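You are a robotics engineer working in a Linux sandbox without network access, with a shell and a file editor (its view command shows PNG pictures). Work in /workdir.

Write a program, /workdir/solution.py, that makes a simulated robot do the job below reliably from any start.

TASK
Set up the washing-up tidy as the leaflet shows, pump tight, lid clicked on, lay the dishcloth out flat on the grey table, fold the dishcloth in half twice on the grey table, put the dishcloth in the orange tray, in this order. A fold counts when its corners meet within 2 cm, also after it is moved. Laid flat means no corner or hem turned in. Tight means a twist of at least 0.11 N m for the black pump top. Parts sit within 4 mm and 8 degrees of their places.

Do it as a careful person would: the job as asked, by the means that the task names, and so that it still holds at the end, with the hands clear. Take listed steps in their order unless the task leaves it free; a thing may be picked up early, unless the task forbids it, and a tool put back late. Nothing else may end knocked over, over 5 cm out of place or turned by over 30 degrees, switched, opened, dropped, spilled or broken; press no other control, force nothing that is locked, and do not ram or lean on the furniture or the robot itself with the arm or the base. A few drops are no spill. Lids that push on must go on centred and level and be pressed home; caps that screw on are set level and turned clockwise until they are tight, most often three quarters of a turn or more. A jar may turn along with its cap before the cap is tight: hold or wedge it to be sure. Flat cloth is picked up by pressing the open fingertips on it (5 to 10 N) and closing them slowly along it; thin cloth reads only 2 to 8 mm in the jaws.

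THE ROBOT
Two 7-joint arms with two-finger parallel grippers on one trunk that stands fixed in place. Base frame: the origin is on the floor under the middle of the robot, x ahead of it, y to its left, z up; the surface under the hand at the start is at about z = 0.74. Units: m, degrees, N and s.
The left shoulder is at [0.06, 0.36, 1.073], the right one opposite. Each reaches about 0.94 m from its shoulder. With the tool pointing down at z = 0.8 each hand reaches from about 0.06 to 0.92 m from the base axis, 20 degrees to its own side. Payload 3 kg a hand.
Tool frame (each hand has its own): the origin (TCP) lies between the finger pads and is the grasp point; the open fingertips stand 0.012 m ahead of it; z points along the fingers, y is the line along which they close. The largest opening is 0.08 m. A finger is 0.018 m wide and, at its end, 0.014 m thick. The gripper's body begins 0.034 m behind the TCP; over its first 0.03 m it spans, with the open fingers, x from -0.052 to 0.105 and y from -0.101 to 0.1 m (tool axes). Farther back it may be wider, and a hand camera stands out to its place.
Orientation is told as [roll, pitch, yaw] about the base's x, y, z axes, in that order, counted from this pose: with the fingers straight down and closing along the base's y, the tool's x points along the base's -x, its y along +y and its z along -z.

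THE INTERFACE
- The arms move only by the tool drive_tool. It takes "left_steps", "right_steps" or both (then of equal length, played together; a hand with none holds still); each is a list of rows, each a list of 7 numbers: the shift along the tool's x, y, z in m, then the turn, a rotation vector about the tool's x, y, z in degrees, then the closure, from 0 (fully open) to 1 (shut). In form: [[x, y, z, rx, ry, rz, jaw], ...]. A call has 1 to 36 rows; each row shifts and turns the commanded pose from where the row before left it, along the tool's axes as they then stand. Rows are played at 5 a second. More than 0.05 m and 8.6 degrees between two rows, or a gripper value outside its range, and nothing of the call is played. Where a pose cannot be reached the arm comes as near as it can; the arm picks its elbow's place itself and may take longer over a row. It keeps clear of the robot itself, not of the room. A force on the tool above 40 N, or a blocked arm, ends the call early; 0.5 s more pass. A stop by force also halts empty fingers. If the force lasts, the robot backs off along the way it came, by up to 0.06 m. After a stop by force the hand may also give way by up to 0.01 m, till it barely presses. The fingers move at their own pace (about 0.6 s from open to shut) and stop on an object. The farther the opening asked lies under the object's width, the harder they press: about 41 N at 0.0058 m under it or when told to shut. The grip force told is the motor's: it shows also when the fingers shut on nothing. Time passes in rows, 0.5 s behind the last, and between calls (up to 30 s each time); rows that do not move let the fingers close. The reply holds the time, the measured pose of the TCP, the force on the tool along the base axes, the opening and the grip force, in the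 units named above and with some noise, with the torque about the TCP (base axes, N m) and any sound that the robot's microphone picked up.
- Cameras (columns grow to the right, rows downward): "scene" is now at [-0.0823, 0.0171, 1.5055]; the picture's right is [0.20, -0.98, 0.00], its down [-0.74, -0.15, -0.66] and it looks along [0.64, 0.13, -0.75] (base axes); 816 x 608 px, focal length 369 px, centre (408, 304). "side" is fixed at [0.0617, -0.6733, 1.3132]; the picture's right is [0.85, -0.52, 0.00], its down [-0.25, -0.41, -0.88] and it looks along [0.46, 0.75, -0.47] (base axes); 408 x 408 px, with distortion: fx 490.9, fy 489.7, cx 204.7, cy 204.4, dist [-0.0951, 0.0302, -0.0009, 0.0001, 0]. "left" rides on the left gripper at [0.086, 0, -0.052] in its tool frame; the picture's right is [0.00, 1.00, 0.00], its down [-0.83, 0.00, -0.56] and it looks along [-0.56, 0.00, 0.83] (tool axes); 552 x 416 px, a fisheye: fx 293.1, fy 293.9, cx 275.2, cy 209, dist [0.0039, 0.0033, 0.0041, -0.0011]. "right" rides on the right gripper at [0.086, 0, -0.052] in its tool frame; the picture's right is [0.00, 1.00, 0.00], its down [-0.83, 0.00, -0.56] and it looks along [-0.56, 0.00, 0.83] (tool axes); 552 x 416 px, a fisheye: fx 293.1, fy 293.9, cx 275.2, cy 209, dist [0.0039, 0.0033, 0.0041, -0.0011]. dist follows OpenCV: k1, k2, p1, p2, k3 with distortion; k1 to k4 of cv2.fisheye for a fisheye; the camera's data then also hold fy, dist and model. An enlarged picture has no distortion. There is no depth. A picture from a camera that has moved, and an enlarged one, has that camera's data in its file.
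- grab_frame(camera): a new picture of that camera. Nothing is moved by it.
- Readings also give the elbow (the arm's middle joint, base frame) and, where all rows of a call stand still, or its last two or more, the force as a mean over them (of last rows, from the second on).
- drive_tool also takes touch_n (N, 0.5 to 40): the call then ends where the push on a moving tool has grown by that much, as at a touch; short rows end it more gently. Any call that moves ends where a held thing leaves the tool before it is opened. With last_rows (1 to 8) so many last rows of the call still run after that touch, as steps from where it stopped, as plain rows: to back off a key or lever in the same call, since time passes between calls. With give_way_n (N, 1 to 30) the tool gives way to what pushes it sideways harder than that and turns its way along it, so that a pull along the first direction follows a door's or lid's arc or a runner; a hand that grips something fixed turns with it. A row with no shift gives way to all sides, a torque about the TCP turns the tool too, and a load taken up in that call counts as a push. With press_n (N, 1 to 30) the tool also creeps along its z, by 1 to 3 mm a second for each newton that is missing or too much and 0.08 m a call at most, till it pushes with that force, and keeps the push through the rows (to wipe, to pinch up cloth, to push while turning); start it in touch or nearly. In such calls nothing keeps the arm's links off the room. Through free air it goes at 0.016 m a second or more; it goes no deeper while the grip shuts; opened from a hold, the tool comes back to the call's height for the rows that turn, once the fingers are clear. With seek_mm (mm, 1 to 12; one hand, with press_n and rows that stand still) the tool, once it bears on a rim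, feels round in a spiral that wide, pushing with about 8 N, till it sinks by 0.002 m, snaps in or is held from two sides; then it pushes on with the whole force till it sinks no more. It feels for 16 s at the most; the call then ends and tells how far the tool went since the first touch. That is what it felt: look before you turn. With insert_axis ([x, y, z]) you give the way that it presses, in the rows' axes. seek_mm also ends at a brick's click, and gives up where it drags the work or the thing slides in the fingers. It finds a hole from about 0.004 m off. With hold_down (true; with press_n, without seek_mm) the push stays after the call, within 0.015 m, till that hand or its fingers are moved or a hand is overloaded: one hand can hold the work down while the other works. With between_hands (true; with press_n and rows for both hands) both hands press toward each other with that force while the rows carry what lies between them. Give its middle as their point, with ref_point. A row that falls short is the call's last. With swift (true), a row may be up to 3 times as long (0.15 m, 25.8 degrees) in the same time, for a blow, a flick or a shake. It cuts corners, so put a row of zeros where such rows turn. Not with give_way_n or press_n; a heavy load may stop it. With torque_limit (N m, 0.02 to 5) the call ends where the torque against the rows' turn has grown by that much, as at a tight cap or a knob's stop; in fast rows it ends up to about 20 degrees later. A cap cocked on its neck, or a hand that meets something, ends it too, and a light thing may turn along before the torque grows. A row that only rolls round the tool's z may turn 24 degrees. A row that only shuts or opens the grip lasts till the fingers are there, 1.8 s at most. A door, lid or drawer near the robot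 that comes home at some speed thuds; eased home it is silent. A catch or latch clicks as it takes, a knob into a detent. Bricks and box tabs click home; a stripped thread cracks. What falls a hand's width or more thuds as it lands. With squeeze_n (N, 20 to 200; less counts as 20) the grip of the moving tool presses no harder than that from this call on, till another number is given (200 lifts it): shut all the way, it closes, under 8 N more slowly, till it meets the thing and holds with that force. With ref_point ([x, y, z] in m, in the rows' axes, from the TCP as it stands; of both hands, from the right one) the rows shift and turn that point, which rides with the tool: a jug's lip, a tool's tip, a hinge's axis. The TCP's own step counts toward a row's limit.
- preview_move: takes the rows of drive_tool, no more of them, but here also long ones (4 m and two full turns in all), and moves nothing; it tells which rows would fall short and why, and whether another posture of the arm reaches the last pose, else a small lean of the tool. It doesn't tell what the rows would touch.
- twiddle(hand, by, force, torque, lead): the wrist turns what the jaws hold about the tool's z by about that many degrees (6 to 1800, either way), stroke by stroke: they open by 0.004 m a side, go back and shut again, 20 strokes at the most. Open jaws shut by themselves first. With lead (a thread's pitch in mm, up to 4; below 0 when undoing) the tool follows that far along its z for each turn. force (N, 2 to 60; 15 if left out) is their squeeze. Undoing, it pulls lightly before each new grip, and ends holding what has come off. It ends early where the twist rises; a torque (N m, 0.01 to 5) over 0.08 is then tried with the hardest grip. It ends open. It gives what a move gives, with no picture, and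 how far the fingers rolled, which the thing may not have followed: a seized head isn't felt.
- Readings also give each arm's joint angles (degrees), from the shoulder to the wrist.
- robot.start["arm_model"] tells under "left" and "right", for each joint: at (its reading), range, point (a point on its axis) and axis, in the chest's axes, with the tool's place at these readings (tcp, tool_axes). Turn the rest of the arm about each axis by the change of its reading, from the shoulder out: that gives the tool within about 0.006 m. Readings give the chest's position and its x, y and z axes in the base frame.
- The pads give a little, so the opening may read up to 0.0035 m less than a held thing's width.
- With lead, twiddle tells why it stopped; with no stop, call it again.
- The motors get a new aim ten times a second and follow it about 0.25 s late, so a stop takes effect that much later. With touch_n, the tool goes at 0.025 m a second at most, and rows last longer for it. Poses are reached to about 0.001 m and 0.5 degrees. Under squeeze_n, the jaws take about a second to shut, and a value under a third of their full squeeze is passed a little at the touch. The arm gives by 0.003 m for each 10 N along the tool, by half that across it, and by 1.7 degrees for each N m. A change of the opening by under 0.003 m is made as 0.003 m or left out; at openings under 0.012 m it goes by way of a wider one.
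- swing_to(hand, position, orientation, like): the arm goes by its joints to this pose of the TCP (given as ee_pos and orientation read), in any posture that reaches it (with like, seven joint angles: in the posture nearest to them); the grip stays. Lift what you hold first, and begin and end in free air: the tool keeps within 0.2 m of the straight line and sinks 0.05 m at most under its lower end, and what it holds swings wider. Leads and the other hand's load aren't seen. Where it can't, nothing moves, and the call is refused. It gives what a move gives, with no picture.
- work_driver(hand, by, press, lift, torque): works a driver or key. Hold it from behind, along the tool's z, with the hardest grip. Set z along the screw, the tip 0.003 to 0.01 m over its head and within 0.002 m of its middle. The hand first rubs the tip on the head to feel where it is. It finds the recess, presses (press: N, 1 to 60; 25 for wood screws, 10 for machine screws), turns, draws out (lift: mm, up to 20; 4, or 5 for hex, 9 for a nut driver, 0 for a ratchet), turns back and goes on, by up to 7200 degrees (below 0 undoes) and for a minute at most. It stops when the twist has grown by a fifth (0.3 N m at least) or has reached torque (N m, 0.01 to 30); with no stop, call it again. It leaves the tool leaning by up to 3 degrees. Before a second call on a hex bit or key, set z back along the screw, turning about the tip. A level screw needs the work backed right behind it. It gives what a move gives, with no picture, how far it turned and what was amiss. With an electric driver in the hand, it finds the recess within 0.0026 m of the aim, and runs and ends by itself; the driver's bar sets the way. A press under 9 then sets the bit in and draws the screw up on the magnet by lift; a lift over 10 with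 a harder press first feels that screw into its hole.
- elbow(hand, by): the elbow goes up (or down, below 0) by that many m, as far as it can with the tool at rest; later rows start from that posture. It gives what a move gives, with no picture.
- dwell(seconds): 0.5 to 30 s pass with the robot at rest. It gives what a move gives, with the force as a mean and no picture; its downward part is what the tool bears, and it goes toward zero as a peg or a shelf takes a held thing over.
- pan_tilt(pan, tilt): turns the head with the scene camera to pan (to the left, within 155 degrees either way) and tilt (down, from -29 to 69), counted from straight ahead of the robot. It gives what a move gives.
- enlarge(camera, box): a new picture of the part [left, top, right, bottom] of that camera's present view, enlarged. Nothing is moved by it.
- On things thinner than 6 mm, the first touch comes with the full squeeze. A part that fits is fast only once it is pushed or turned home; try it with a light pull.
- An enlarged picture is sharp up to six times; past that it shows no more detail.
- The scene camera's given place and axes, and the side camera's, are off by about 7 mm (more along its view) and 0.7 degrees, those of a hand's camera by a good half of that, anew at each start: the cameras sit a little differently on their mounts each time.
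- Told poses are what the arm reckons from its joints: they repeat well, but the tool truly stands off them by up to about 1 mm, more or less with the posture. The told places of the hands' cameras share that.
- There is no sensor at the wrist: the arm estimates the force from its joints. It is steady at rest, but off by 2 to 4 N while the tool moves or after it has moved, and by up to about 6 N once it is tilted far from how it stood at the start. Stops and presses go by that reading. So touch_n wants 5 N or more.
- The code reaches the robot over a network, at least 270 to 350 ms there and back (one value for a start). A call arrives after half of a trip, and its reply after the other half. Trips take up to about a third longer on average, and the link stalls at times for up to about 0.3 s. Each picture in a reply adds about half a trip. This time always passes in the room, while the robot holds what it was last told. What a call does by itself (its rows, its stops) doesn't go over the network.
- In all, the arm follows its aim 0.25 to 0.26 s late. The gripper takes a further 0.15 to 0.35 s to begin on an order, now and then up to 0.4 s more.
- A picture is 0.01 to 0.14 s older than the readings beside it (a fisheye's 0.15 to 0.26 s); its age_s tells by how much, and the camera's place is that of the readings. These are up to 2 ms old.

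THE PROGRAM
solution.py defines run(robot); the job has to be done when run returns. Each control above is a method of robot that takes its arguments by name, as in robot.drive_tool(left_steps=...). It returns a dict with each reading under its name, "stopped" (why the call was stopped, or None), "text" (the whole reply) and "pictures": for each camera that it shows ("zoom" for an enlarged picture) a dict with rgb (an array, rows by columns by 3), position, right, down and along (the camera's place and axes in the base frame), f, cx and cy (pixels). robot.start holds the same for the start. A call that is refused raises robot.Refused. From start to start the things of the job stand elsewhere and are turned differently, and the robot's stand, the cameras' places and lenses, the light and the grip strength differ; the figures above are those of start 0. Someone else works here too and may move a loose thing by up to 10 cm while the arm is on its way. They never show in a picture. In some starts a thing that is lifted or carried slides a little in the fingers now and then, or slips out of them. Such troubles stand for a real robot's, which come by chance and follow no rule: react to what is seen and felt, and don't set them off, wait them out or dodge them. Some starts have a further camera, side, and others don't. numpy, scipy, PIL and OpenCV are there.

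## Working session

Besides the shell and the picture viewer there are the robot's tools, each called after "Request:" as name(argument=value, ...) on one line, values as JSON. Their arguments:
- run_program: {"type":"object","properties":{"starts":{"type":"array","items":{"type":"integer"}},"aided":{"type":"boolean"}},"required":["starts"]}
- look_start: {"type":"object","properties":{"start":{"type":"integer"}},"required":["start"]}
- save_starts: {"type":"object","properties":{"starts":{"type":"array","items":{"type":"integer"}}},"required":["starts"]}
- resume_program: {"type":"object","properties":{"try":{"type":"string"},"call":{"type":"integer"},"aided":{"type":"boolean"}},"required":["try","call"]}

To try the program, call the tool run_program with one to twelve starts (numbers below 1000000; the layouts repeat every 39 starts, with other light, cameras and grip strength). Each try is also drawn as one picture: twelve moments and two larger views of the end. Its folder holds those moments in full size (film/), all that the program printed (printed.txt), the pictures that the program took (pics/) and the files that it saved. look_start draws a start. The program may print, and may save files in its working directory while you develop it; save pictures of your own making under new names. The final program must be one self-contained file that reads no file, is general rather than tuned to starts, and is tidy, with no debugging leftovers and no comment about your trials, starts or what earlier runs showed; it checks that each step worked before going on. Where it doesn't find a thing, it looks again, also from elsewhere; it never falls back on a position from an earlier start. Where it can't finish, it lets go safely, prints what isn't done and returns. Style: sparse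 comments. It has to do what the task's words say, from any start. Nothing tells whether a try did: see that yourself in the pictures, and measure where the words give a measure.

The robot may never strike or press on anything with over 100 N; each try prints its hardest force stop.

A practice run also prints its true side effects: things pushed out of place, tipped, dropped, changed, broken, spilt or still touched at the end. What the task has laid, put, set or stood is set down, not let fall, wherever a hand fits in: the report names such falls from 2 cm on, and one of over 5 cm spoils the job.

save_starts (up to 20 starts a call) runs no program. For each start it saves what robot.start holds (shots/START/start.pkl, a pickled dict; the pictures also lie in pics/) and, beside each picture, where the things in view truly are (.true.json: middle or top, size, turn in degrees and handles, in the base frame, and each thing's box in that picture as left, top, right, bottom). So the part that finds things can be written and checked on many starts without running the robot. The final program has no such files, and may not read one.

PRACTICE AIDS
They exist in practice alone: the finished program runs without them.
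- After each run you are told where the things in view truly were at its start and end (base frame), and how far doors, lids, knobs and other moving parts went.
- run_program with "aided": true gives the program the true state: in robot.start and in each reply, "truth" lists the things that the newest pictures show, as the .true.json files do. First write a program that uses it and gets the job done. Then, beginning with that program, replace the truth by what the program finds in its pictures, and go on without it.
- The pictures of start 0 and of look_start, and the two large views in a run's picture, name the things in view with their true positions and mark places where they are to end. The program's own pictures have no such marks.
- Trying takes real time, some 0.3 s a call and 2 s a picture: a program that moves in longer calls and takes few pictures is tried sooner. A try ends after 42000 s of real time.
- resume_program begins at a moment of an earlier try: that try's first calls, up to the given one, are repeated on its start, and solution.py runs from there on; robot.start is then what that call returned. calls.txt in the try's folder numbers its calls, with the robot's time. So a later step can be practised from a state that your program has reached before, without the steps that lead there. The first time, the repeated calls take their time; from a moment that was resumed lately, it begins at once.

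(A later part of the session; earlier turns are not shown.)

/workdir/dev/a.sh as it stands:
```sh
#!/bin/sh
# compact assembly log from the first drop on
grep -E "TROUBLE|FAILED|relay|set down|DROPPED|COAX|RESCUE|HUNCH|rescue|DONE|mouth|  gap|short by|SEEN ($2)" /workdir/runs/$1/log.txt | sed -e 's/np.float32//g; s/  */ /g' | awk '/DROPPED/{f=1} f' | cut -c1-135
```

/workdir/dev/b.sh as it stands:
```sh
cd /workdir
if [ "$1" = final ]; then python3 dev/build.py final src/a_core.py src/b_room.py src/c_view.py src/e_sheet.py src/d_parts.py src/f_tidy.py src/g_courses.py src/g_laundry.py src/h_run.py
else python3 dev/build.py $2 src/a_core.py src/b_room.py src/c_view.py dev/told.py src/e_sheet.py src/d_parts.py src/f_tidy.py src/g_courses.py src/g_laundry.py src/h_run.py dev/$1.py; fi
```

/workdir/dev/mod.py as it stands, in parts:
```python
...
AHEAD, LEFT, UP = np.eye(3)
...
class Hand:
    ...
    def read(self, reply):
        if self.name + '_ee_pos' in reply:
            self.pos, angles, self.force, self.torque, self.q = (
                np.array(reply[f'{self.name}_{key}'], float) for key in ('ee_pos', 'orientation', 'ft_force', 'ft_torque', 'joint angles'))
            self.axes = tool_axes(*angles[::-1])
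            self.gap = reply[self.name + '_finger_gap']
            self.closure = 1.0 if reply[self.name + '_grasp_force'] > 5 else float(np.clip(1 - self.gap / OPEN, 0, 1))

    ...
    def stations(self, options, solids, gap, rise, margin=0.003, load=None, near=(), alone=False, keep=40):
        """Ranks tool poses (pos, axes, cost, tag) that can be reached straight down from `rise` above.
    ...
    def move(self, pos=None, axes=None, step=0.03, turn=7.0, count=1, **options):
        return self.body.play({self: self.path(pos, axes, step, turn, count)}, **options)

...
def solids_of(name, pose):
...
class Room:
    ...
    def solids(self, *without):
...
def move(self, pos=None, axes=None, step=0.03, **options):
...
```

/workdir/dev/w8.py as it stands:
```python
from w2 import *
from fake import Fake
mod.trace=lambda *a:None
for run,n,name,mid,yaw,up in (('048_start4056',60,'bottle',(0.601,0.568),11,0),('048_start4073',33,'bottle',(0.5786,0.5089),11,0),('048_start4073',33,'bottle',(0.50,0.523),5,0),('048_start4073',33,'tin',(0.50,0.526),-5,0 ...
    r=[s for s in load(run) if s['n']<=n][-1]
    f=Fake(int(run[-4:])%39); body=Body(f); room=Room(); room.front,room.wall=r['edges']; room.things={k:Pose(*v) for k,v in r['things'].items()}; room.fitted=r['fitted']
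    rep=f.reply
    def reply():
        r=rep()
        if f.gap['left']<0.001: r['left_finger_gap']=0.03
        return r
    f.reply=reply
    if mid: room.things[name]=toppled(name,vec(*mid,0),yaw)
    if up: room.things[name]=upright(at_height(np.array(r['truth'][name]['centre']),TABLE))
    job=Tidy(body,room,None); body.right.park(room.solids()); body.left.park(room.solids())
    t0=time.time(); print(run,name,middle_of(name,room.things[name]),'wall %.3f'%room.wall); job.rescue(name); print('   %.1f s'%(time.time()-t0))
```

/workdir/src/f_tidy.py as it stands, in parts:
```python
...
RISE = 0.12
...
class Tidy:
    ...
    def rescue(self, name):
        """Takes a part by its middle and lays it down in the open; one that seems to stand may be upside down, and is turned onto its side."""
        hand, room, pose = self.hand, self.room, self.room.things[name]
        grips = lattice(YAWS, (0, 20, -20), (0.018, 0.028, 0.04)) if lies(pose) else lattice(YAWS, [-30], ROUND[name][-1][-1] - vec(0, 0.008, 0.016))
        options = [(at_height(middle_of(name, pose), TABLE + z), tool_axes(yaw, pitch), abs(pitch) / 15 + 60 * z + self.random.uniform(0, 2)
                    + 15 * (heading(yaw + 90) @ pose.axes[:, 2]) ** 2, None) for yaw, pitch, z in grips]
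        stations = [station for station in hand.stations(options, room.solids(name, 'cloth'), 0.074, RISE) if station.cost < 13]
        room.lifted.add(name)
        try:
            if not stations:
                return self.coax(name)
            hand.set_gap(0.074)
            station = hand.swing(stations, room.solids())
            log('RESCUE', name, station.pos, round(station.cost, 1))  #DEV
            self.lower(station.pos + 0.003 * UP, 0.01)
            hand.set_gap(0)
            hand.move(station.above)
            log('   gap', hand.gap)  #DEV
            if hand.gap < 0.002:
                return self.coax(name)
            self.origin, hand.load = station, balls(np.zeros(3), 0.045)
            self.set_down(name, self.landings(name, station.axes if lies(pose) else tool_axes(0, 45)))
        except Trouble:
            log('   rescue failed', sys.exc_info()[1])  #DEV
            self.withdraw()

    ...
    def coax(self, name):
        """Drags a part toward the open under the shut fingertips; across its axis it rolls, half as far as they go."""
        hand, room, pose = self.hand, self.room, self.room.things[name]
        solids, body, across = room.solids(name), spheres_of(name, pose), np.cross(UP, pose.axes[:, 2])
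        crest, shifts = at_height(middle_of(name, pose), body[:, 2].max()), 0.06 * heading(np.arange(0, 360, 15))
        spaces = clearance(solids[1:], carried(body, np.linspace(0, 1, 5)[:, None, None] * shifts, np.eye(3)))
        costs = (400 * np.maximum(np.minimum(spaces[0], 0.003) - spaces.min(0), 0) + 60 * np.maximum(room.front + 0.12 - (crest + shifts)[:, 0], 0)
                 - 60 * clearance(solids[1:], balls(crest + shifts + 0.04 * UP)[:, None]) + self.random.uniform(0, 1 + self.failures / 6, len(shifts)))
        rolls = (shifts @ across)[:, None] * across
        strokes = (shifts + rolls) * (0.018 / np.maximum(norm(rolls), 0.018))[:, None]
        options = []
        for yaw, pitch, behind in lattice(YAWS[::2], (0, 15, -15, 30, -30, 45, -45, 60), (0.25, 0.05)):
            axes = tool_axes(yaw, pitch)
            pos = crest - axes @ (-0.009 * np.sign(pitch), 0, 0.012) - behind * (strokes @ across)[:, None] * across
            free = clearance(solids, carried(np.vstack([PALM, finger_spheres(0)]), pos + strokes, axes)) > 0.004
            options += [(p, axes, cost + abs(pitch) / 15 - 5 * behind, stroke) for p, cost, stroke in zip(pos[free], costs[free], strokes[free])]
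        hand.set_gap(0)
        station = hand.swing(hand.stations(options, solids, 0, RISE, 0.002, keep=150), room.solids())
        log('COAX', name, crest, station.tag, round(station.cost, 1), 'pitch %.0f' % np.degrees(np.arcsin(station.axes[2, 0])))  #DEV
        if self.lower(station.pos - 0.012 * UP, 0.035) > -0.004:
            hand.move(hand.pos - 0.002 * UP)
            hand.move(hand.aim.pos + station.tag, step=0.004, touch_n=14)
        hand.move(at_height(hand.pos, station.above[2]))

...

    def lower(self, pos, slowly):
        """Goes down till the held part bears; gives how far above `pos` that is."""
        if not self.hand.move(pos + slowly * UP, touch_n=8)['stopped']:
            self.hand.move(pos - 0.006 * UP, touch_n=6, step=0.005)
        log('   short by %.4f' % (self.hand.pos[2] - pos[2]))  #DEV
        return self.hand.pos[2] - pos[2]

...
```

Request:
run_program(starts=[4056,4071,4073,4060,4068,4066,4063,4061,4096,4098,4103,4110], aided=true)

```text
start 4056: the program ran to its end; ended at 1527 s after 613 calls; force stops 0; side effects: none; picture: runs/051_start4056/film.png
truly, at the start (base frame, m): tidy base middle [0.737, 0.398, 0.751], turned 91.0 degrees; brown soap bottle middle [0.527, 0.503, 0.789], turned 24.0 degrees; brush dish middle [0.478, 0.295, 0.754], turned 95.0 degrees; steel tin middle [0.61, 0.525, 0.777], turned -11.0 degrees; round pot brush middle [0.485, 0.383, 0.772], turned 107.0 degrees; black pump top middle [0.606, 0.327, 0.754], turned -64.0 degrees; wooden tin lid middle [0.639, 0.242, 0.748], turned -25.0 degrees; dishcloth middle [0.654, 0.066, 0.756], its own corners [[0.624, 0.073, 0.741], [0.607, 0.003, 0.748], [0.685, -0.021, 0.741], [0.691, 0.191, 0.741]], 28% lying open;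 grey table top [0.748, 0.14, 0.74], turned -90.0 degrees; tray top [0.556, -0.181, 0.744], turned -96.0 degrees; pump block middle [0.589, 0.421, 0.768], turned -72.0 degrees; orange tray middle [0.556, -0.181, 0.751], turned -96.0 degrees
truly, at the end (base frame, m): tidy base middle [0.737, 0.398, 0.751], turned 90.0 degrees; brown soap bottle middle [0.737, 0.329, 0.795], turned 51.0 degrees; brush dish middle [0.739, 0.399, 0.76], turned 125.0 degrees; steel tin middle [0.737, 0.467, 0.783], turned 95.0 degrees; round pot brush middle [0.739, 0.397, 0.782], turned 89.0 degrees; black pump top middle [0.746, 0.329, 0.827], turned 88.0 degrees; wooden tin lid middle [0.737, 0.467, 0.823], turned -5.0 degrees; dishcloth middle [0.654, 0.066, 0.756], its own corners [[0.624, 0.073, 0.741], [0.607, 0.003, 0.748], [0.685, -0.021, 0.741], [0.691, 0.191, 0.741]], 29% lying open; grey table top [0.748, 0.14, 0.74], turned -90.0 degrees; tray top [0.556, -0.181, 0.744], turned -96.0 degrees; pump block middle [0.588, 0.422, 0.768], turned -72.0 degrees
The tidy is set up and the folded dishcloth is in the tray.
corners apart 212 mm, open 0.29

start 4071: the program ran to its end; ended at 1810 s after 774 calls; force stops 0; side effects: none; picture: runs/051_start4071/film.png
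truly, at the start (base frame, m): tidy base middle [0.658, 0.422, 0.751], turned 93.0 degrees; brown soap bottle middle [0.677, 0.209, 0.789], turned 122.0 degrees; brush dish middle [0.359, 0.453, 0.754], turned -62.0 degrees; steel tin middle [0.353, 0.243, 0.777], turned -118.0 degrees; round pot brush middle [0.458, 0.33, 0.772], turned 173.0 degrees; black pump top middle [0.532, 0.362, 0.791], turned -72.0 degrees; wooden tin lid middle [0.568, 0.229, 0.748], turned -129.0 degrees; dishcloth middle [0.588, -0.006, 0.758], its own corners [[0.544, 0.007, 0.741], [0.516, -0.059, 0.758], [0.601, -0.106, 0.745], [0.689, 0.097, 0.741]], 32% lying open; grey table top [0.648, 0.09, 0.74], turned -90.0 degrees; tray top [0.559, -0.179, 0.744], turned -90.0 degrees; orange tray middle [0.559, -0.179, 0.751], turned -90.0 degrees; pump block middle [0.54, 0.364, 0.768], turned -72.0 degrees
truly, at the end (base frame, m): tidy base middle [0.658, 0.421, 0.751], turned 93.0 degrees; brown soap bottle middle [0.662, 0.353, 0.795], turned 150.0 degrees; brush dish middle [0.657, 0.422, 0.76], turned -52.0 degrees; steel tin middle [0.655, 0.491, 0.783], turned 154.0 degrees; round pot brush middle [0.655, 0.421, 0.782], turned 33.0 degrees; black pump top middle [0.67, 0.353, 0.827], turned 91.0 degrees; wooden tin lid middle [0.763, 0.466, 0.749], turned -91.0 degrees; dishcloth middle [0.588, -0.006, 0.758], its own corners [[0.544, 0.007, 0.741], [0.516, -0.059, 0.758], [0.601, -0.106, 0.745], [0.689, 0.097, 0.741]], 32% lying open; grey table top [0.648, 0.09, 0.74], turned -90.0 degrees; tray top [0.559, -0.179, 0.744], turned -90.0 degrees; pump block middle [0.539, 0.363, 0.768], turned -75.0 degrees; drip stand insert middle [0.774, -0.635, 0.937], turned -90.0 degrees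; drip stand middle [0.779, -0.635, 0.926], turned -90.0 degrees
Not done: setting up the tidy; laying out, folding and stowing the dishcloth (cannot find the lid).
corners apart 234 mm, open 0.32

start 4073: the program ran to its end; ended at 1061 s after 472 calls; force stops 0; side effects: none; picture: runs/051_start4073/film.png
truly, at the start (base frame, m): tidy base middle [0.679, 0.396, 0.751], turned 104.0 degrees; brown soap bottle middle [0.528, 0.462, 0.789], turned -7.0 degrees; brush dish middle [0.318, 0.277, 0.754], turned -31.0 degrees; steel tin middle [0.395, 0.103, 0.777], turned -40.0 degrees; round pot brush middle [0.444, 0.362, 0.772], turned 146.0 degrees; black pump top middle [0.482, 0.205, 0.754], turned 92.0 degrees; wooden tin lid middle [0.649, 0.223, 0.748], turned -105.0 degrees; dishcloth middle [0.573, 0.032, 0.757], its own corners [[0.546, 0.046, 0.741], [0.51, -0.003, 0.765], [0.583, -0.063, 0.742], [0.655, 0.14, 0.744]], 30% lying open; grey table top [0.648, 0.09, 0.74], turned -90.0 degrees; tray top [0.549, -0.167, 0.744], turned -94.0 degrees; pump block middle [0.557, 0.357, 0.768], turned -89.0 degrees; orange tray middle [0.549, -0.167, 0.751], turned -94.0 degrees
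truly, at the end (base frame, m): tidy base middle [0.679, 0.397, 0.751], turned 104.0 degrees; brown soap bottle middle [0.697, 0.329, 0.795], turned 144.0 degrees; brush dish middle [0.679, 0.397, 0.76], turned 80.0 degrees; steel tin middle [0.663, 0.464, 0.783], turned 9.0 degrees; round pot brush middle [0.678, 0.397, 0.782], turned 64.0 degrees; black pump top middle [0.705, 0.33, 0.827], turned 103.0 degrees; wooden tin lid middle [0.663, 0.464, 0.824], turned -95.0 degrees; dishcloth middle [0.573, 0.032, 0.757], its own corners [[0.546, 0.046, 0.741], [0.51, -0.003, 0.765], [0.583, -0.063, 0.742], [0.655, 0.14, 0.744]], 30% lying open; grey table top [0.648, 0.09, 0.74], turned -90.0 degrees; tray top [0.549, -0.167, 0.744], turned -94.0 degrees; pump block middle [0.555, 0.355, 0.768], turned -82.0 degrees; drip stand insert middle [0.774, -0.635, 0.937], turned -90.0 degrees; drip stand middle [0.779, -0.635, 0.926], turned -90.0 degrees
The tidy is set up and the folded dishcloth is in the tray.
corners apart 215 mm, open 0.30

start 4060: the program ran to its end; ended at 1068 s after 453 calls; force stops 0; side effects: none; picture: runs/051_start4060/film.png
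truly, at the start (base frame, m): tidy base middle [0.759, 0.449, 0.751], turned 121.0 degrees; brown soap bottle middle [0.608, 0.539, 0.789], turned -74.0 degrees; brush dish middle [0.462, 0.564, 0.754], turned -55.0 degrees; steel tin middle [0.585, 0.318, 0.777], turned -85.0 degrees; round pot brush middle [0.532, 0.446, 0.772], turned -2.0 degrees; black pump top middle [0.434, 0.436, 0.754], turned -164.0 degrees; wooden tin lid middle [0.506, 0.298, 0.748], turned -26.0 degrees; dishcloth middle [0.666, 0.116, 0.757], its own corners [[0.64, 0.136, 0.741], [0.625, 0.034, 0.764], [0.656, 0.018, 0.752], [0.768, 0.213, 0.741]], 30% lying open; grey table top [0.748, 0.19, 0.74], turned -90.0 degrees; tray top [0.574, -0.051, 0.744], turned -97.0 degrees; orange tray middle [0.574, -0.051, 0.751], turned -97.0 degrees; pump block middle [0.624, 0.462, 0.768], turned -72.0 degrees
truly, at the end (base frame, m): tidy base middle [0.759, 0.449, 0.751], turned 121.0 degrees; brown soap bottle middle [0.795, 0.388, 0.795], turned -4.0 degrees; brush dish middle [0.76, 0.45, 0.76], turned -65.0 degrees; steel tin middle [0.724, 0.509, 0.783], turned 71.0 degrees; round pot brush middle [0.759, 0.449, 0.782], turned 91.0 degrees; black pump top middle [0.802, 0.392, 0.827], turned 120.0 degrees; wooden tin lid middle [0.724, 0.509, 0.823], turned 44.0 degrees; dishcloth middle [0.666, 0.116, 0.757], its own corners [[0.64, 0.136, 0.741], [0.625, 0.034, 0.764], [0.656, 0.018, 0.752], [0.768, 0.213, 0.741]], 30% lying open; grey table top [0.748, 0.19, 0.74], turned -90.0 degrees; tray top [0.574, -0.051, 0.744], turned -97.0 degrees; pump block middle [0.624, 0.462, 0.768], turned -73.0 degrees
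The tidy is set up and the folded dishcloth is in the tray.
corners apart 230 mm, open 0.30

start 4068: the program ran to its end; ended at 1275 s after 538 calls; force stops 0; side effects: none; picture: runs/051_start4068/film.png
truly, at the start (base frame, m): tidy base middle [0.853, 0.324, 0.751], turned -102.0 degrees; brown soap bottle middle [0.731, 0.196, 0.789], turned -6.0 degrees; brush dish middle [0.604, 0.437, 0.754], turned -142.0 degrees; steel tin middle [0.695, 0.278, 0.777], turned 84.0 degrees; round pot brush middle [0.512, 0.339, 0.772], turned 118.0 degrees; black pump top middle [0.479, 0.454, 0.754], turned 133.0 degrees; wooden tin lid middle [0.7, 0.418, 0.748], turned 18.0 degrees; dishcloth middle [0.739, 0.025, 0.761], its own corners [[0.711, 0.038, 0.741], [0.708, -0.05, 0.765], [0.737, -0.059, 0.76], [0.767, 0.116, 0.745]], 20% lying open; grey table top [0.798, 0.09, 0.74], turned -90.0 degrees; tray top [0.66, -0.208, 0.744], turned -94.0 degrees; pump block middle [0.561, 0.242, 0.768], turned -108.0 degrees; orange tray middle [0.66, -0.208, 0.751], turned -94.0 degrees
truly, at the end (base frame, m): tidy base middle [0.855, 0.328, 0.751], turned -103.0 degrees; brown soap bottle middle [0.871, 0.396, 0.795], turned -17.0 degrees; brush dish middle [0.856, 0.328, 0.76], turned 158.0 degrees; steel tin middle [0.84, 0.26, 0.783], turned -155.0 degrees; round pot brush middle [0.856, 0.327, 0.782], turned 53.0 degrees; black pump top middle [0.863, 0.397, 0.827], turned -101.0 degrees; wooden tin lid middle [0.84, 0.26, 0.824], turned 23.0 degrees; dishcloth middle [0.741, 0.026, 0.759], its own corners [[0.711, 0.038, 0.741], [0.716, -0.055, 0.762], [0.739, -0.057, 0.761], [0.767, 0.12, 0.742]], 21% lying open; grey table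 top [0.798, 0.09, 0.74], turned -90.0 degrees; tray top [0.66, -0.208, 0.744], turned -94.0 degrees; pump block middle [0.561, 0.242, 0.768], turned -108.0 degrees
The tidy is set up and the folded dishcloth is in the tray.
corners apart 183 mm, open 0.21

start 4066: the program ran to its end; ended at 1961 s after 783 calls; force stops 0; side effects: none; picture: runs/051_start4066/film.png
truly, at the start (base frame, m): tidy base middle [0.68, 0.413, 0.751], turned -90.0 degrees; brown soap bottle middle [0.567, 0.46, 0.789], turned 0.0 degrees; brush dish middle [0.511, 0.246, 0.754], turned -95.0 degrees; steel tin middle [0.5, 0.352, 0.777], turned -94.0 degrees; round pot brush middle [0.474, 0.457, 0.772], turned -112.0 degrees; black pump top middle [0.57, 0.336, 0.791], turned -66.0 degrees; wooden tin lid middle [0.333, 0.266, 0.748], turned -1.0 degrees; dishcloth middle [0.57, 0.122, 0.756], its own corners [[0.524, 0.119, 0.741], [0.516, 0.036, 0.773], [0.576, 0.04, 0.741], [0.58, 0.194, 0.751]], 30% lying open; grey table top [0.648, 0.14, 0.74], turned -90.0 degrees; tray top [0.569, -0.138, 0.744], turned -90.0 degrees; orange tray middle [0.569, -0.138, 0.751], turned -90.0 degrees; pump block middle [0.578, 0.339, 0.768], turned -66.0 degrees; tidy leaflet middle [0.876, 0.314, 0.873], turned -95.0 degrees
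truly, at the end (base frame, m): tidy base middle [0.68, 0.413, 0.751], turned -90.0 degrees; brown soap bottle middle [0.766, 0.545, 0.765], turned -149.0 degrees; brush dish middle [0.511, 0.246, 0.754], turned -95.0 degrees; steel tin middle [0.5, 0.352, 0.777], turned -94.0 degrees; round pot brush middle [0.474, 0.457, 0.772], turned -112.0 degrees; black pump top middle [0.57, 0.336, 0.791], turned -66.0 degrees; wooden tin lid middle [0.333, 0.266, 0.748], turned -1.0 degrees; dishcloth middle [0.57, 0.122, 0.756], its own corners [[0.524, 0.119, 0.741], [0.516, 0.036, 0.773], [0.576, 0.04, 0.741], [0.58, 0.194, 0.751]], 30% lying open; grey table top [0.648, 0.14, 0.74], turned -90.0 degrees; tray top [0.569, -0.138, 0.744], turned -90.0 degrees; pump block middle [0.578, 0.339, 0.768], turned -66.0 degrees; drip stand insert middle [0.774, -0.585, 0.937], turned -90.0 degrees; drip stand middle [0.779, -0.585, 0.926], turned -90.0 degrees
Not done: setting up the tidy; laying out, folding and stowing the dishcloth (the bottle cannot be reached).
corners apart 172 mm, open 0.30

start 4063: the program ran to its end; ended at 1222 s after 505 calls; force stops 0; side effects: none; picture: runs/051_start4063/film.png
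truly, at the start (base frame, m): tidy base middle [0.7, 0.364, 0.751], turned -76.0 degrees; brown soap bottle middle [0.577, 0.482, 0.789], turned 6.0 degrees; brush dish middle [0.472, 0.481, 0.754], turned -88.0 degrees; steel tin middle [0.418, 0.559, 0.777], turned -31.0 degrees; round pot brush middle [0.426, 0.353, 0.772], turned -134.0 degrees; black pump top middle [0.541, 0.243, 0.754], turned -145.0 degrees; wooden tin lid middle [0.389, 0.453, 0.748], turned -166.0 degrees; dishcloth middle [0.634, 0.075, 0.758], its own corners [[0.61, 0.084, 0.741], [0.593, 0.035, 0.759], [0.62, -0.008, 0.748], [0.717, 0.128, 0.741]], 26% lying open; grey table top [0.698, 0.14, 0.74], turned -90.0 degrees; tray top [0.586, -0.132, 0.744], turned -70.0 degrees; pump block middle [0.507, 0.405, 0.768], turned -107.0 degrees; orange tray middle [0.586, -0.132, 0.751], turned -70.0 degrees
truly, at the end (base frame, m): tidy base middle [0.7, 0.363, 0.751], turned -75.0 degrees; brown soap bottle middle [0.682, 0.43, 0.795], turned -38.0 degrees; brush dish middle [0.701, 0.363, 0.76], turned -63.0 degrees; steel tin middle [0.717, 0.295, 0.783], turned -34.0 degrees; round pot brush middle [0.701, 0.364, 0.782], turned -123.0 degrees; black pump top middle [0.674, 0.428, 0.827], turned -75.0 degrees; wooden tin lid middle [0.717, 0.295, 0.823], turned 101.0 degrees; dishcloth middle [0.634, 0.075, 0.758], its own corners [[0.61, 0.084, 0.741], [0.593, 0.035, 0.759], [0.62, -0.008, 0.748], [0.717, 0.128, 0.741]], 26% lying open; grey table top [0.698, 0.14, 0.74], turned -90.0 degrees; tray top [0.586, -0.132, 0.744], turned -70.0 degrees; pump block middle [0.503, 0.399, 0.768], turned -102.0 degrees
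The tidy is set up and the folded dishcloth is in the tray.
corners apart 167 mm, open 0.26

start 4061: the program ran to its end; ended at 1114 s after 492 calls; force stops 0; side effects: none; picture: runs/051_start4061/film.png
truly, at the start (base frame, m): tidy base middle [0.697, 0.333, 0.751], turned 71.0 degrees; brown soap bottle middle [0.64, 0.515, 0.789], turned -145.0 degrees; brush dish middle [0.395, 0.522, 0.754], turned 77.0 degrees; steel tin middle [0.413, 0.235, 0.777], turned -12.0 degrees; round pot brush middle [0.429, 0.337, 0.772], turned 83.0 degrees; black pump top middle [0.511, 0.507, 0.754], turned 51.0 degrees; wooden tin lid middle [0.572, 0.243, 0.748], turned 114.0 degrees; dishcloth middle [0.655, 0.064, 0.758], its own corners [[0.624, 0.071, 0.741], [0.581, 0.01, 0.746], [0.639, -0.007, 0.75], [0.664, 0.117, 0.759]], 25% lying open; grey table top [0.698, 0.14, 0.74], turned -90.0 degrees; tray top [0.642, -0.127, 0.744], turned -72.0 degrees; pump block middle [0.551, 0.363, 0.768], turned -121.0 degrees; orange tray middle [0.642, -0.127, 0.751], turned -72.0 degrees
truly, at the end (base frame, m): tidy base middle [0.693, 0.335, 0.751], turned 71.0 degrees; brown soap bottle middle [0.671, 0.269, 0.795], turned 149.0 degrees; brush dish middle [0.694, 0.333, 0.76], turned 156.0 degrees; steel tin middle [0.716, 0.399, 0.783], turned 82.0 degrees; round pot brush middle [0.695, 0.334, 0.782], turned 104.0 degrees; black pump top middle [0.679, 0.267, 0.827], turned 76.0 degrees; wooden tin lid middle [0.716, 0.399, 0.823], turned -175.0 degrees; dishcloth middle [0.655, 0.064, 0.758], its own corners [[0.624, 0.071, 0.741], [0.581, 0.01, 0.746], [0.639, -0.007, 0.75], [0.664, 0.117, 0.759]], 25% lying open; grey table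 top [0.698, 0.14, 0.74], turned -90.0 degrees; tray top [0.642, -0.127, 0.744], turned -72.0 degrees; pump block middle [0.552, 0.363, 0.768], turned -121.0 degrees
The tidy is set up and the folded dishcloth is in the tray.
corners apart 136 mm, open 0.25

start 4096: the program ran to its end; ended at 1853 s after 773 calls; force stops 1, the hardest at 75 N; side effects: none; picture: runs/051_start4096/film.png
truly, at the start (base frame, m): tidy base middle [0.639, 0.334, 0.751], turned -78.0 degrees; brown soap bottle middle [0.508, 0.442, 0.789], turned -70.0 degrees; brush dish middle [0.359, 0.332, 0.754], turned -24.0 degrees; steel tin middle [0.583, 0.498, 0.777], turned -160.0 degrees; round pot brush middle [0.335, 0.472, 0.772], turned 103.0 degrees; black pump top middle [0.469, 0.185, 0.754], turned 125.0 degrees; wooden tin lid middle [0.37, 0.124, 0.748], turned 59.0 degrees; dishcloth middle [0.548, 0.036, 0.758], its own corners [[0.511, 0.053, 0.741], [0.495, -0.03, 0.761], [0.538, -0.049, 0.741], [0.661, 0.138, 0.741]], 30% lying open; grey table top [0.648, 0.09, 0.74], turned -90.0 degrees; tray top [0.573, -0.156, 0.744], turned -101.0 degrees; pump block middle [0.507, 0.358, 0.768], turned -121.0 degrees; orange tray middle [0.573, -0.156, 0.751], turned -101.0 degrees; tidy leaflet middle [0.875, 0.281, 0.873], turned -91.0 degrees
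truly, at the end (base frame, m): tidy base middle [0.643, 0.326, 0.751], turned -76.0 degrees; brown soap bottle middle [0.628, 0.394, 0.795], turned 24.0 degrees; brush dish middle [0.644, 0.326, 0.76], turned -8.0 degrees; steel tin middle [0.661, 0.258, 0.783], turned 29.0 degrees; round pot brush middle [0.644, 0.326, 0.782], turned 44.0 degrees; black pump top middle [0.62, 0.392, 0.827], turned -77.0 degrees; wooden tin lid middle [0.661, 0.258, 0.823], turned 120.0 degrees; dishcloth middle [0.548, 0.036, 0.758], its own corners [[0.511, 0.053, 0.741], [0.495, -0.03, 0.761], [0.538, -0.049, 0.741], [0.661, 0.138, 0.741]], 30% lying open; grey table top [0.648, 0.09, 0.74], turned -90.0 degrees; tray top [0.573, -0.156, 0.744], turned -101.0 degrees; pump block middle [0.501, 0.351, 0.768], turned -132.0 degrees; drip stand insert middle [0.774, -0.635, 0.937], turned -90.0 degrees; drip stand middle [0.779, -0.635, 0.926], turned -90.0 degrees
The tidy is set up and the folded dishcloth is in the tray.
corners apart 237 mm, open 0.30

start 4098: the program ran to its end; ended at 1318 s after 568 calls; force stops 0; side effects: none; picture: runs/051_start4098/film.png
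truly, at the start (base frame, m): tidy base middle [0.598, 0.44, 0.751], turned -4.0 degrees; brown soap bottle middle [0.401, 0.389, 0.789], turned -25.0 degrees; brush dish middle [0.36, 0.129, 0.754], turned 49.0 degrees; steel tin middle [0.612, 0.201, 0.777], turned -81.0 degrees; round pot brush middle [0.424, 0.495, 0.772], turned -159.0 degrees; black pump top middle [0.602, 0.292, 0.754], turned -131.0 degrees; wooden tin lid middle [0.448, 0.202, 0.748], turned 20.0 degrees; dishcloth middle [0.54, 0.022, 0.759], its own corners [[0.514, 0.025, 0.741], [0.48, -0.049, 0.75], [0.543, -0.064, 0.743], [0.619, 0.145, 0.741]], 29% lying open; grey table top [0.648, 0.09, 0.74], turned -90.0 degrees; tray top [0.506, -0.174, 0.744], turned -80.0 degrees; orange tray middle [0.506, -0.174, 0.751], turned -80.0 degrees; pump block middle [0.511, 0.35, 0.768], turned -91.0 degrees
truly, at the end (base frame, m): tidy base middle [0.598, 0.44, 0.751], turned -4.0 degrees; brown soap bottle middle [0.529, 0.444, 0.795], turned 114.0 degrees; brush dish middle [0.599, 0.439, 0.76], turned 167.0 degrees; steel tin middle [0.668, 0.436, 0.783], turned -29.0 degrees; round pot brush middle [0.6, 0.439, 0.782], turned -161.0 degrees; black pump top middle [0.529, 0.435, 0.827], turned -1.0 degrees; wooden tin lid middle [0.668, 0.436, 0.823], turned 10.0 degrees; dishcloth middle [0.54, 0.022, 0.759], its own corners [[0.514, 0.025, 0.741], [0.48, -0.049, 0.75], [0.543, -0.064, 0.743], [0.619, 0.145, 0.741]], 29% lying open; grey table top [0.648, 0.09, 0.74], turned -90.0 degrees; tray top [0.506, -0.174, 0.744], turned -80.0 degrees; pump block middle [0.511, 0.35, 0.768], turned -91.0 degrees; drip stand insert middle [0.774, -0.635, 0.937], turned -90.0 degrees; drip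 stand middle [0.779, -0.635, 0.926], turned -90.0 degrees
The tidy is set up and the folded dishcloth is in the tray.
corners apart 239 mm, open 0.29

start 4103: the program ran to its end; ended at 574 s after 151 calls; force stops 0; side effects: none; picture: runs/051_start4103/film.png
truly, at the start (base frame, m): tidy base middle [0.582, 0.363, 0.751], turned -89.0 degrees; brown soap bottle middle [0.399, 0.317, 0.789], turned -4.0 degrees; brush dish middle [0.425, 0.515, 0.754], turned 67.0 degrees; steel tin middle [0.49, 0.336, 0.777], turned -170.0 degrees; round pot brush middle [0.52, 0.562, 0.772], turned -44.0 degrees; black pump top middle [0.376, 0.184, 0.754], turned -11.0 degrees; wooden tin lid middle [0.335, 0.511, 0.748], turned -103.0 degrees; dishcloth middle [0.504, 0.096, 0.755], its own corners [[0.478, 0.106, 0.741], [0.466, -0.003, 0.741], [0.48, 0.009, 0.744], [0.603, 0.208, 0.741]], 27% lying open; grey table top [0.598, 0.14, 0.74], turned -90.0 degrees; tray top [0.434, -0.174, 0.744], turned -92.0 degrees; pump block middle [0.481, 0.427, 0.768], turned -70.0 degrees; orange tray middle [0.434, -0.174, 0.751], turned -92.0 degrees; tidy leaflet middle [0.803, 0.337, 0.873], turned -87.0 degrees
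truly, at the end (base frame, m): tidy base middle [0.582, 0.363, 0.751], turned -89.0 degrees; brown soap bottle middle [0.582, 0.434, 0.795], turned -14.0 degrees; brush dish middle [0.425, 0.515, 0.754], turned 67.0 degrees; steel tin middle [0.491, 0.336, 0.777], turned -170.0 degrees; round pot brush middle [0.52, 0.562, 0.772], turned -44.0 degrees; black pump top middle [0.497, 0.348, 0.81], turned -13.0 degrees; wooden tin lid middle [0.335, 0.511, 0.748], turned -103.0 degrees; dishcloth middle [0.504, 0.096, 0.755], its own corners [[0.478, 0.106, 0.741], [0.466, -0.003, 0.741], [0.48, 0.009, 0.744], [0.603, 0.208, 0.741]], 27% lying open; grey table top [0.598, 0.14, 0.74], turned -90.0 degrees; tray top [0.434, -0.174, 0.744], turned -92.0 degrees; pump block middle [0.481, 0.427, 0.768], turned -70.0 degrees; drip stand insert middle [0.724, -0.585, 0.937], turned -90.0 degrees; drip stand middle [0.729, -0.585, 0.926], turned -90.0 degrees
Not done: setting up the tidy; laying out, folding and stowing the dishcloth (cannot find the pump).
corners apart 252 mm, open 0.27

start 4110: the program ran to its end; ended at 1219 s after 555 calls; force stops 0; side effects: none; picture: runs/051_start4110/film.png
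truly, at the start (base frame, m): tidy base middle [0.658, 0.422, 0.751], turned 93.0 degrees; brown soap bottle middle [0.677, 0.209, 0.789], turned 122.0 degrees; brush dish middle [0.359, 0.453, 0.754], turned -62.0 degrees; steel tin middle [0.353, 0.243, 0.777], turned -118.0 degrees; round pot brush middle [0.458, 0.33, 0.772], turned 173.0 degrees; black pump top middle [0.532, 0.362, 0.791], turned -72.0 degrees; wooden tin lid middle [0.568, 0.229, 0.748], turned -129.0 degrees; dishcloth middle [0.588, -0.006, 0.758], its own corners [[0.544, 0.007, 0.741], [0.516, -0.059, 0.758], [0.601, -0.106, 0.745], [0.689, 0.097, 0.741]], 32% lying open; grey table top [0.648, 0.09, 0.74], turned -90.0 degrees; tray top [0.559, -0.179, 0.744], turned -90.0 degrees; pump block middle [0.54, 0.364, 0.768], turned -72.0 degrees; orange tray middle [0.559, -0.179, 0.751], turned -90.0 degrees
truly, at the end (base frame, m): tidy base middle [0.635, 0.416, 0.751], turned 80.0 degrees; brown soap bottle middle [0.622, 0.349, 0.795], turned -10.0 degrees; brush dish middle [0.635, 0.417, 0.76], turned -22.0 degrees; steel tin middle [0.646, 0.486, 0.783], turned 86.0 degrees; round pot brush middle [0.634, 0.416, 0.782], turned -31.0 degrees; black pump top middle [0.63, 0.347, 0.827], turned 80.0 degrees; wooden tin lid middle [0.646, 0.486, 0.823], turned -79.0 degrees; dishcloth middle [0.588, -0.006, 0.758], its own corners [[0.544, 0.007, 0.741], [0.516, -0.059, 0.758], [0.601, -0.106, 0.745], [0.689, 0.097, 0.741]], 32% lying open; grey table top [0.648, 0.09, 0.74], turned -90.0 degrees; tray top [0.559, -0.179, 0.744], turned -90.0 degrees; pump block middle [0.538, 0.364, 0.768], turned -72.0 degrees; drip stand insert middle [0.774, -0.635, 0.937], turned -90.0 degrees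; drip stand middle [0.779, -0.635, 0.926], turned -90.0 degrees
The tidy is set up and the folded dishcloth is in the tray.
corners apart 234 mm, open 0.32
```

```bash
cd /workdir; n=$(grep -n "passed its limit" runs/051_start4096/log.txt | head -1 | cut -d: -f1); sed -n "$((n-26)),$((n+8))p" runs/051_start4096/log.txt | cut -c1-230
```

```text
  #273 t665.7 swing  L[0.573,0.2685,1.1599] o[0.0,22.1,-30.1] F[-0.5,0.7,0.9] T[0.15,0.08,-0.15] g0.0796  
  #274 t-1.0 enlar {'camera': 'left', 'box': [110, 0, 440, 295]}   {'1.20 times; it has an f, cx and cy of its own': ''}
  #275 t669.0 swing  L[0.4951,0.2673,1.1223] o[-0.2,7.0,50.2] F[-0.7,0.0,0.0] T[0.1,0.04,-0.04] g0.0796  
  #276 t-1.0 enlar {'camera': 'left', 'box': [110, 0, 440, 295]}   {'1.20 times; it has an f, cx and cy of its own': ''}
  #277 t674.4 swing  L[0.5245,0.3043,1.1238] o[0.0,12.0,-120.0] F[-0.4,1.0,-0.3] T[-0.15,-0.07,-0.11] g0.0796  
  #278 t-1.0 enlar {'camera': 'left', 'box': [110, 0, 440, 295]}   {'1.20 times; it has an f, cx and cy of its own': ''}
   guesses [('base', np.float32(1.1)), ('base', np.float32(1.1))]
   SEEN base fit 2.82 at [0.6461 0.3285 0.74  ] yaw -77 err [ 0.1 -0.5] true yaw -77 tilt 0 foot 0.740
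   guesses [('dish', np.float32(0.31)), ('dish', np.float32(0.33)), ('dish', np.float32(0.38)), ('dish', np.float32(0.32)), ('lying dish', np.float32(1.13)), ('lying dish', np.float32(0.23)), ('lying dish', np.float32(0.26)), ('ly
   SEEN dish fit 1.62 at [0.3591 0.3276 0.768 ] yaw 77 err [ -2.9 -13.4] true yaw -13 tilt 90 foot 0.736
   SEEN tin fit 2.14 at [0.5847 0.4966 0.74  ] yaw 0 err [ 1.7 -1.4] true yaw -160 tilt 0 foot 0.740
   SEEN lid fit 1.91 at [0.3701 0.1243 0.74  ] yaw 0 err [0.1 0.3] true yaw 59 tilt 0 foot 0.740
   SEEN block fit 2.37 at [0.5016 0.3509 0.74  ] yaw 47 err [ 0.6 -0.1] true yaw -132 tilt 0 foot 0.740
   SEEN brush fit 1.29 at [0.3355 0.4728 0.74  ] yaw 0 err [0.5 0.8] true yaw 103 tilt 0 foot 0.740
  #279 t685.0 swing  L[0.3618,0.2809,1.0375] o[0.0,22.0,-90.0] F[-0.3,0.5,-0.5] T[0.43,0.1,0.03] g0.0796  
  #280 t-1.0 enlar {'camera': 'left', 'box': [110, 0, 440, 295]}   {'1.20 times; it has an f, cx and cy of its own': ''}
   SEEN dish fit 9.00 at [0.3592 0.3271 0.768 ] yaw 77 err [ -2.8 -13.9] true yaw -13 tilt 90 foot 0.736
  #281 t689.7 swing  L[0.4522,0.4089,0.9653] o[-0.1,-23.1,-142.5] F[-0.5,0.5,0.1] T[0.25,-0.03,0.27] g0.0796  
  #282 t-1.0 enlar {'camera': 'left', 'box': [110, 0, 440, 295]}   {'1.20 times; it has an f, cx and cy of its own': ''}
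   mouth light -0.60 rim -0.02 at 77 facing 0.52
   HUNCH dish [0.3637 0.3409 0.74  ] along 166 score 0.63
  #283 t691.9 drive[1]  L[0.4522,0.4088,0.9656] o[-0.1,-23.0,-142.8] F[-0.4,0.4,0.2] T[0.24,0.0,0.26] g0.0738  
  #284 t694.6 swing  L[0.4166,0.3414,0.9596] o[-12.4,-31.7,-126.5] F[-0.3,1.3,0.3] T[0.24,0.41,0.21] g0.0738  
  #285 t698.0 swing  L[0.3622,0.341,0.8779] o[0.1,-0.2,-109.8] F[-0.1,-0.8,-1.4] T[0.07,0.11,-0.01] g0.0738  
RESCUE dish [0.3623 0.3408 0.758 ] 6.3
  #286 t703.0 drive[4] {'touch_n': 8} L[0.3625,0.3406,0.7712] o[0.0,-0.2,-109.8] F[-1.0,0.5,0.7] T[-0.03,-0.03,0.09] g0.0738  
  #287 t704.7 drive[4] {'touch_n': 6} L[0.3635,0.3415,0.761] o[0.0,-0.2,-109.8] F[-0.2,0.2,-0.3] T[0.01,-0.11,-0.06] g0.0738 STOP:row 4 (left hand): the force on the tool passed its limit at 75 N (the readings are from after the s
   short by 0.0000
  #288 t706.6 drive[1]  L[0.3635,0.3414,0.7611] o[0.0,-0.2,-109.8] F[-0.2,0.2,-0.3] T[0.0,-0.13,-0.07] g0.0564  {'stops so far': '1, the hardest at 75 N'}
  #289 t708.6 drive[4]  L[0.3617,0.3405,0.8776] o[0.0,-0.3,-109.8] F[-0.7,0.6,-2.4] T[0.05,0.04,0.01] g0.0564  {'stops so far': '1, the hardest at 75 N'}
   gap 0.0564
  #290 t710.9 swing  L[0.4417,0.2491,0.9089] o[-8.6,2.4,-109.8] F[-0.5,-0.4,-0.5] T[0.11,0.06,-0.06] g0.0564  {'stops so far': '1, the hardest at 75 N'}
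  #291 t713.5 swing  L[0.521,0.2185,0.8799] o[-0.2,0.0,-110.1] F[-1.5,0.1,-0.7] T[0.04,0.1,0.06] g0.0564  {'stops so far': '1, the hardest at 75 N'}
PLAN set down [0.521  0.2185 0.76  ] 1.6
  #292 t718.7 drive[4] {'touch_n': 8} L[0.521,0.2184,0.7717] o[-0.2,0.0,-110.1] F[-0.3,0.9,-1.7] T[-0.05,0.12,-0.01] g0.0564  {'stops so far': '1, the hardest at 75 N'}
```

```bash
cd /workdir; sh dev/a.sh 051_start4071 lid | tail -32 | cut -c1-170; echo; sh dev/a.sh 051_start4066 bottle | grep -v short | cut -c1-150 | head -50
```

```text
 HUNCH lid [0.6853 0.4619 0.74 ] along 51 score 0.26
 SEEN lid fit 0.36 at [0.5449 0.3429 0.74 ] yaw 0 err [-218.1 -123.1] true yaw -91 tilt 180 foot 0.740
 HUNCH lid [0.6804 0.5171 0.74 ] along 107 score 0.30
 rescue failed there is no free way for the left arm
 SEEN lid fit 0.62 at [0.5315 0.3778 0.74 ] yaw 0 err [-231.5 -88.2] true yaw -91 tilt 180 foot 0.740
 HUNCH lid [0.6803 0.5172 0.74 ] along -50 score 0.28
 SEEN lid fit 0.56 at [0.5414 0.3928 0.74 ] yaw 0 err [-221.6 -73.2] true yaw -91 tilt 180 foot 0.740
 HUNCH lid [0.6842 0.4619 0.74 ] along -130 score 0.26
 SEEN lid fit 0.40 at [0.5404 0.3436 0.74 ] yaw 0 err [-222.6 -122.4] true yaw -91 tilt 180 foot 0.740
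 HUNCH lid [0.6814 0.5166 0.74 ] along -54 score 0.29
 rescue failed there is no free way for the left arm
 SEEN lid fit 0.62 at [0.5314 0.3781 0.74 ] yaw 0 err [-231.6 -87.9] true yaw -91 tilt 180 foot 0.740
 HUNCH lid [0.6798 0.5179 0.74 ] along 139 score 0.27
 SEEN lid fit 0.53 at [0.5416 0.3923 0.74 ] yaw 0 err [-221.4 -73.7] true yaw -91 tilt 180 foot 0.740
 HUNCH lid [0.6841 0.4624 0.74 ] along -129 score 0.25
 SEEN lid fit 0.37 at [0.5435 0.3392 0.74 ] yaw 0 err [-219.5 -126.8] true yaw -91 tilt 180 foot 0.740
 HUNCH lid [0.6807 0.5167 0.74 ] along 113 score 0.30
 rescue failed there is no free way for the left arm
 SEEN lid fit 0.65 at [0.531 0.3778 0.74 ] yaw 0 err [-232. -88.2] true yaw -91 tilt 180 foot 0.740
 HUNCH lid [0.6797 0.517 0.74 ] along 134 score 0.26
 SEEN lid fit 0.54 at [0.5411 0.3922 0.74 ] yaw 0 err [-221.9 -73.8] true yaw -91 tilt 180 foot 0.740
 HUNCH lid [0.6844 0.4631 0.74 ] along 55 score 0.24
 SEEN lid fit 0.36 at [0.5443 0.3438 0.74 ] yaw 0 err [-218.7 -122.2] true yaw -91 tilt 180 foot 0.740
 HUNCH lid [0.6807 0.5167 0.74 ] along 113 score 0.30
 rescue failed there is no free way for the left arm
 SEEN lid fit 0.62 at [0.5315 0.378 0.74 ] yaw 0 err [-231.5 -88. ] true yaw -91 tilt 180 foot 0.740
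 HUNCH lid [0.677 0.5242 0.74 ] along 130 score 0.30
 SEEN lid fit 0.51 at [0.5415 0.3926 0.74 ] yaw 0 err [-221.5 -73.4] true yaw -91 tilt 180 foot 0.740
 HUNCH lid [0.296 0.2453 0.74 ] along 90 score 0.18
 SEEN lid fit 0.37 at [0.5451 0.3413 0.74 ] yaw 0 err [-217.9 -124.7] true yaw -91 tilt 180 foot 0.740
 HUNCH lid [0.6772 0.5216 0.74 ] along 125 score 0.24
FAILED cannot find the lid

DROPPED bottle in swing [0.6464 0.476 0.934 ]
TROUBLE dropped bottle
 SEEN bottle fit 0.78 at [0.7355 0.5849 0.765 ] yaw -56 err [-30.5 39.9] true yaw -149 tilt 90 foot 0.730
 HUNCH bottle [0.6901 0.3321 0.74 ] along -149 score 0.27
 SEEN bottle fit 0.66 at [ 0.6558 -0.1245 0.765 ] yaw 91 err [-110.2 -669.5] true yaw -149 tilt 90 foot 0.730
 HUNCH bottle [0.6923 0.4273 0.74 ] along 93 score 0.32
 SEEN bottle fit 1.08 at [0.7367 0.5866 0.765 ] yaw -57 err [-29.3 41.6] true yaw -149 tilt 90 foot 0.730
 rescue failed there is no free way for the left arm
TROUBLE the bottle cannot be reached
 SEEN bottle fit 0.76 at [0.7358 0.5849 0.765 ] yaw -56 err [-30.2 39.9] true yaw -149 tilt 90 foot 0.730
 HUNCH bottle [0.6902 0.331 0.74 ] along -151 score 0.27
 SEEN bottle fit 0.63 at [ 0.6571 -0.124 0.765 ] yaw 92 err [-108.9 -669. ] true yaw -149 tilt 90 foot 0.730
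 HUNCH bottle [0.6926 0.4277 0.74 ] along 93 score 0.32
 SEEN bottle fit 1.06 at [0.7359 0.587 0.765 ] yaw -57 err [-30.1 42. ] true yaw -149 tilt 90 foot 0.730
 rescue failed there is no free way for the left arm
TROUBLE the bottle cannot be reached
 SEEN bottle fit 0.78 at [0.7354 0.585 0.765 ] yaw -56 err [-30.6 40. ] true yaw -149 tilt 90 foot 0.730
 HUNCH bottle [0.6856 0.3318 0.74 ] along -157 score 0.27
 SEEN bottle fit 0.67 at [ 0.6547 -0.1253 0.765 ] yaw 90 err [-111.3 -670.3] true yaw -149 tilt 90 foot 0.730
 HUNCH bottle [0.6902 0.4931 0.74 ] along 137 score 0.31
 SEEN bottle fit 1.07 at [0.7362 0.5868 0.765 ] yaw -57 err [-29.8 41.8] true yaw -149 tilt 90 foot 0.730
 HUNCH bottle [0.6884 0.3311 0.74 ] along -151 score 0.31
 rescue failed there is no free way for the left arm
 SEEN bottle fit 0.77 at [0.7355 0.586 0.765 ] yaw -56 err [-30.5 41. ] true yaw -149 tilt 90 foot 0.730
 HUNCH bottle [0.6913 0.3319 0.74 ] along -148 score 0.27
 SEEN bottle fit 0.64 at [ 0.655 -0.1266 0.765 ] yaw 90 err [-111. -671.6] true yaw -149 tilt 90 foot 0.730
 HUNCH bottle [0.6901 0.4928 0.74 ] along 135 score 0.30
 SEEN bottle fit 1.08 at [0.7363 0.5868 0.765 ] yaw -57 err [-29.7 41.8] true yaw -149 tilt 90 foot 0.730
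 rescue failed there is no free way for the left arm
TROUBLE the bottle cannot be reached
 SEEN bottle fit 0.75 at [0.7425 0.5909 0.765 ] yaw -61 err [-23.5 45.9] true yaw -149 tilt 90 foot 0.730
 HUNCH bottle [0.6904 0.3315 0.74 ] along -149 score 0.27
 SEEN bottle fit 0.65 at [ 0.6559 -0.1258 0.765 ] yaw 91 err [-110.1 -670.8] true yaw -149 tilt 90 foot 0.730
 HUNCH bottle [0.692 0.4282 0.74 ] along 93 score 0.28
 SEEN bottle fit 1.09 at [0.736 0.5866 0.765 ] yaw -57 err [-30. 41.6] true yaw -149 tilt 90 foot 0.730
 rescue failed there is no free way for the left arm
 SEEN bottle fit 0.77 at [0.7354 0.5853 0.765 ] yaw -56 err [-30.6 40.3] true yaw -149 tilt 90 foot 0.730
 HUNCH bottle [0.6916 0.3326 0.74 ] along -149 score 0.26
 SEEN bottle fit 0.64 at [ 0.6573 -0.126 0.765 ] yaw 90 err [-108.7 -671. ] true yaw -149 tilt 90 foot 0.730
 HUNCH bottle [0.6915 0.425 0.74 ] along 93 score 0.30
 SEEN bottle fit 1.08 at [0.7366 0.587 0.765 ] yaw -57 err [-29.4 42. ] true yaw -149 tilt 90 foot 0.730
 rescue failed there is no free way for the left arm
TROUBLE the bottle cannot be reached
 SEEN bottle fit 0.76 at [0.7359 0.5849 0.765 ] yaw -56 err [-30.1 39.9] true yaw -149 tilt 90 foot 0.730
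 HUNCH bottle [0.689 0.3311 0.74 ] along -153 score 0.28
 SEEN bottle fit 0.63 at [ 0.6555 -0.127 0.765 ] yaw 88 err [-110.5 -672. ] true yaw -149 tilt 90 foot 0.730
 HUNCH bottle [0.6895 0.4935 0.74 ] along 140 score 0.30
 SEEN bottle fit 1.08 at [0.7365 0.5869 0.765 ] yaw -57 err [-29.5 41.9] true yaw -149 tilt 90 foot 0.730
 HUNCH bottle [0.6887 0.3317 0.74 ] along -147 score 0.29
 rescue failed there is no free way for the left arm
```

```bash
cd /workdir; python3 - <<'E'
s=open('src/f_tidy.py').read()
def rep(a,b,n=1):
    global s
    assert s.count(a)==n,(a,s.count(a))
    s=s.replace(a,b)
rep('''        stations = [station for station in hand.stations(options, room.solids(name, 'cloth'), 0.074, RISE) if station.cost < 13]''',
'''        stations = [s for s in hand.stations(options, room.solids(name, 'cloth'), 0.074, RISE, near=solids_of(name, pose)) if s.cost < 13]''')
rep("self.lower(station.pos + 0.003 * UP, 0.01)","self.lower(station.pos + 0.003 * UP, 0.06, 0.002)")
rep("if self.lower(station.pos - 0.012 * UP, 0.035) > -0.004:","if self.lower(station.pos - 0.012 * UP, 0.06, 0.002) > -0.004:")
rep("def lower(self, pos, slowly):","def lower(self, pos, slowly, step=0.005):")
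rep("self.hand.move(pos - 0.006 * UP, touch_n=6, step=0.005)","self.hand.move(pos - 0.006 * UP, touch_n=6, step=step)")
open('src/f_tidy.py','w').write(s)
E
sh dev/b.sh r_mix mod; cd dev; python3 w8.py | grep -v short; cd ..; grep -E "WILL DROP" runs/051_start4071/log.txt; grep -c "left the tool" runs/051*/log.txt; sh dev/b.sh r_mix
```

```text
048_start4056 bottle [0.601 0.568 0.765] wall 0.600
COAX bottle [0.601 0.568 0.79 ] [ 0.0622 -0.0112  0.    ] 7.6 pitch -30
   0.7 s
048_start4073 bottle [0.5786 0.5089 0.765 ] wall 0.549
COAX bottle [0.5786 0.5089 0.79  ] [-0.0444 -0.0453  0.    ] -1.2 pitch -30
   1.1 s
048_start4073 bottle [0.5   0.523 0.765] wall 0.549
COAX bottle [0.5   0.523 0.79 ] [-0.0094 -0.037   0.    ] -0.1 pitch 60
   0.9 s
048_start4073 tin [0.5   0.526 0.762] wall 0.549
COAX tin [0.5   0.526 0.784] [-0.0115 -0.0351  0.    ] 0.7 pitch 60
   0.8 s
048_start4071 pump [0.5632 0.5293 0.7588] wall 0.550
COAX pump [0.5632 0.5293 0.7788] [-0.0207 -0.0337  0.    ] 2.5 pitch 60
   0.7 s
048_start4068 tin [0.603  0.313  0.7775] wall 0.547
RESCUE tin [0.603 0.313 0.799] 6.9
   gap 0.03
PLAN set down [0.739 0.057 0.76 ] 1.8
   0.8 s
048_start4063 dish [0.571 0.266 0.754] wall 0.600
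RESCUE dish [0.571 0.266 0.768] 4.9
   gap 0.03
PLAN set down [0.569  0.1495 0.76  ] 1.8
   0.8 s
WILL DROP [np.str_('brush'), np.str_('tin'), np.str_('pump'), np.str_('bottle')]
runs/051_start4056/log.txt:1
runs/051_start4060/log.txt:1
runs/051_start4061/log.txt:1
runs/051_start4063/log.txt:0
runs/051_start4066/log.txt:0
runs/051_start4068/log.txt:0
runs/051_start4071/log.txt:7
runs/051_start4073/log.txt:1
runs/051_start4096/log.txt:4
runs/051_start4098/log.txt:0
runs/051_start4103/log.txt:0
runs/051_start4110/log.txt:0
```

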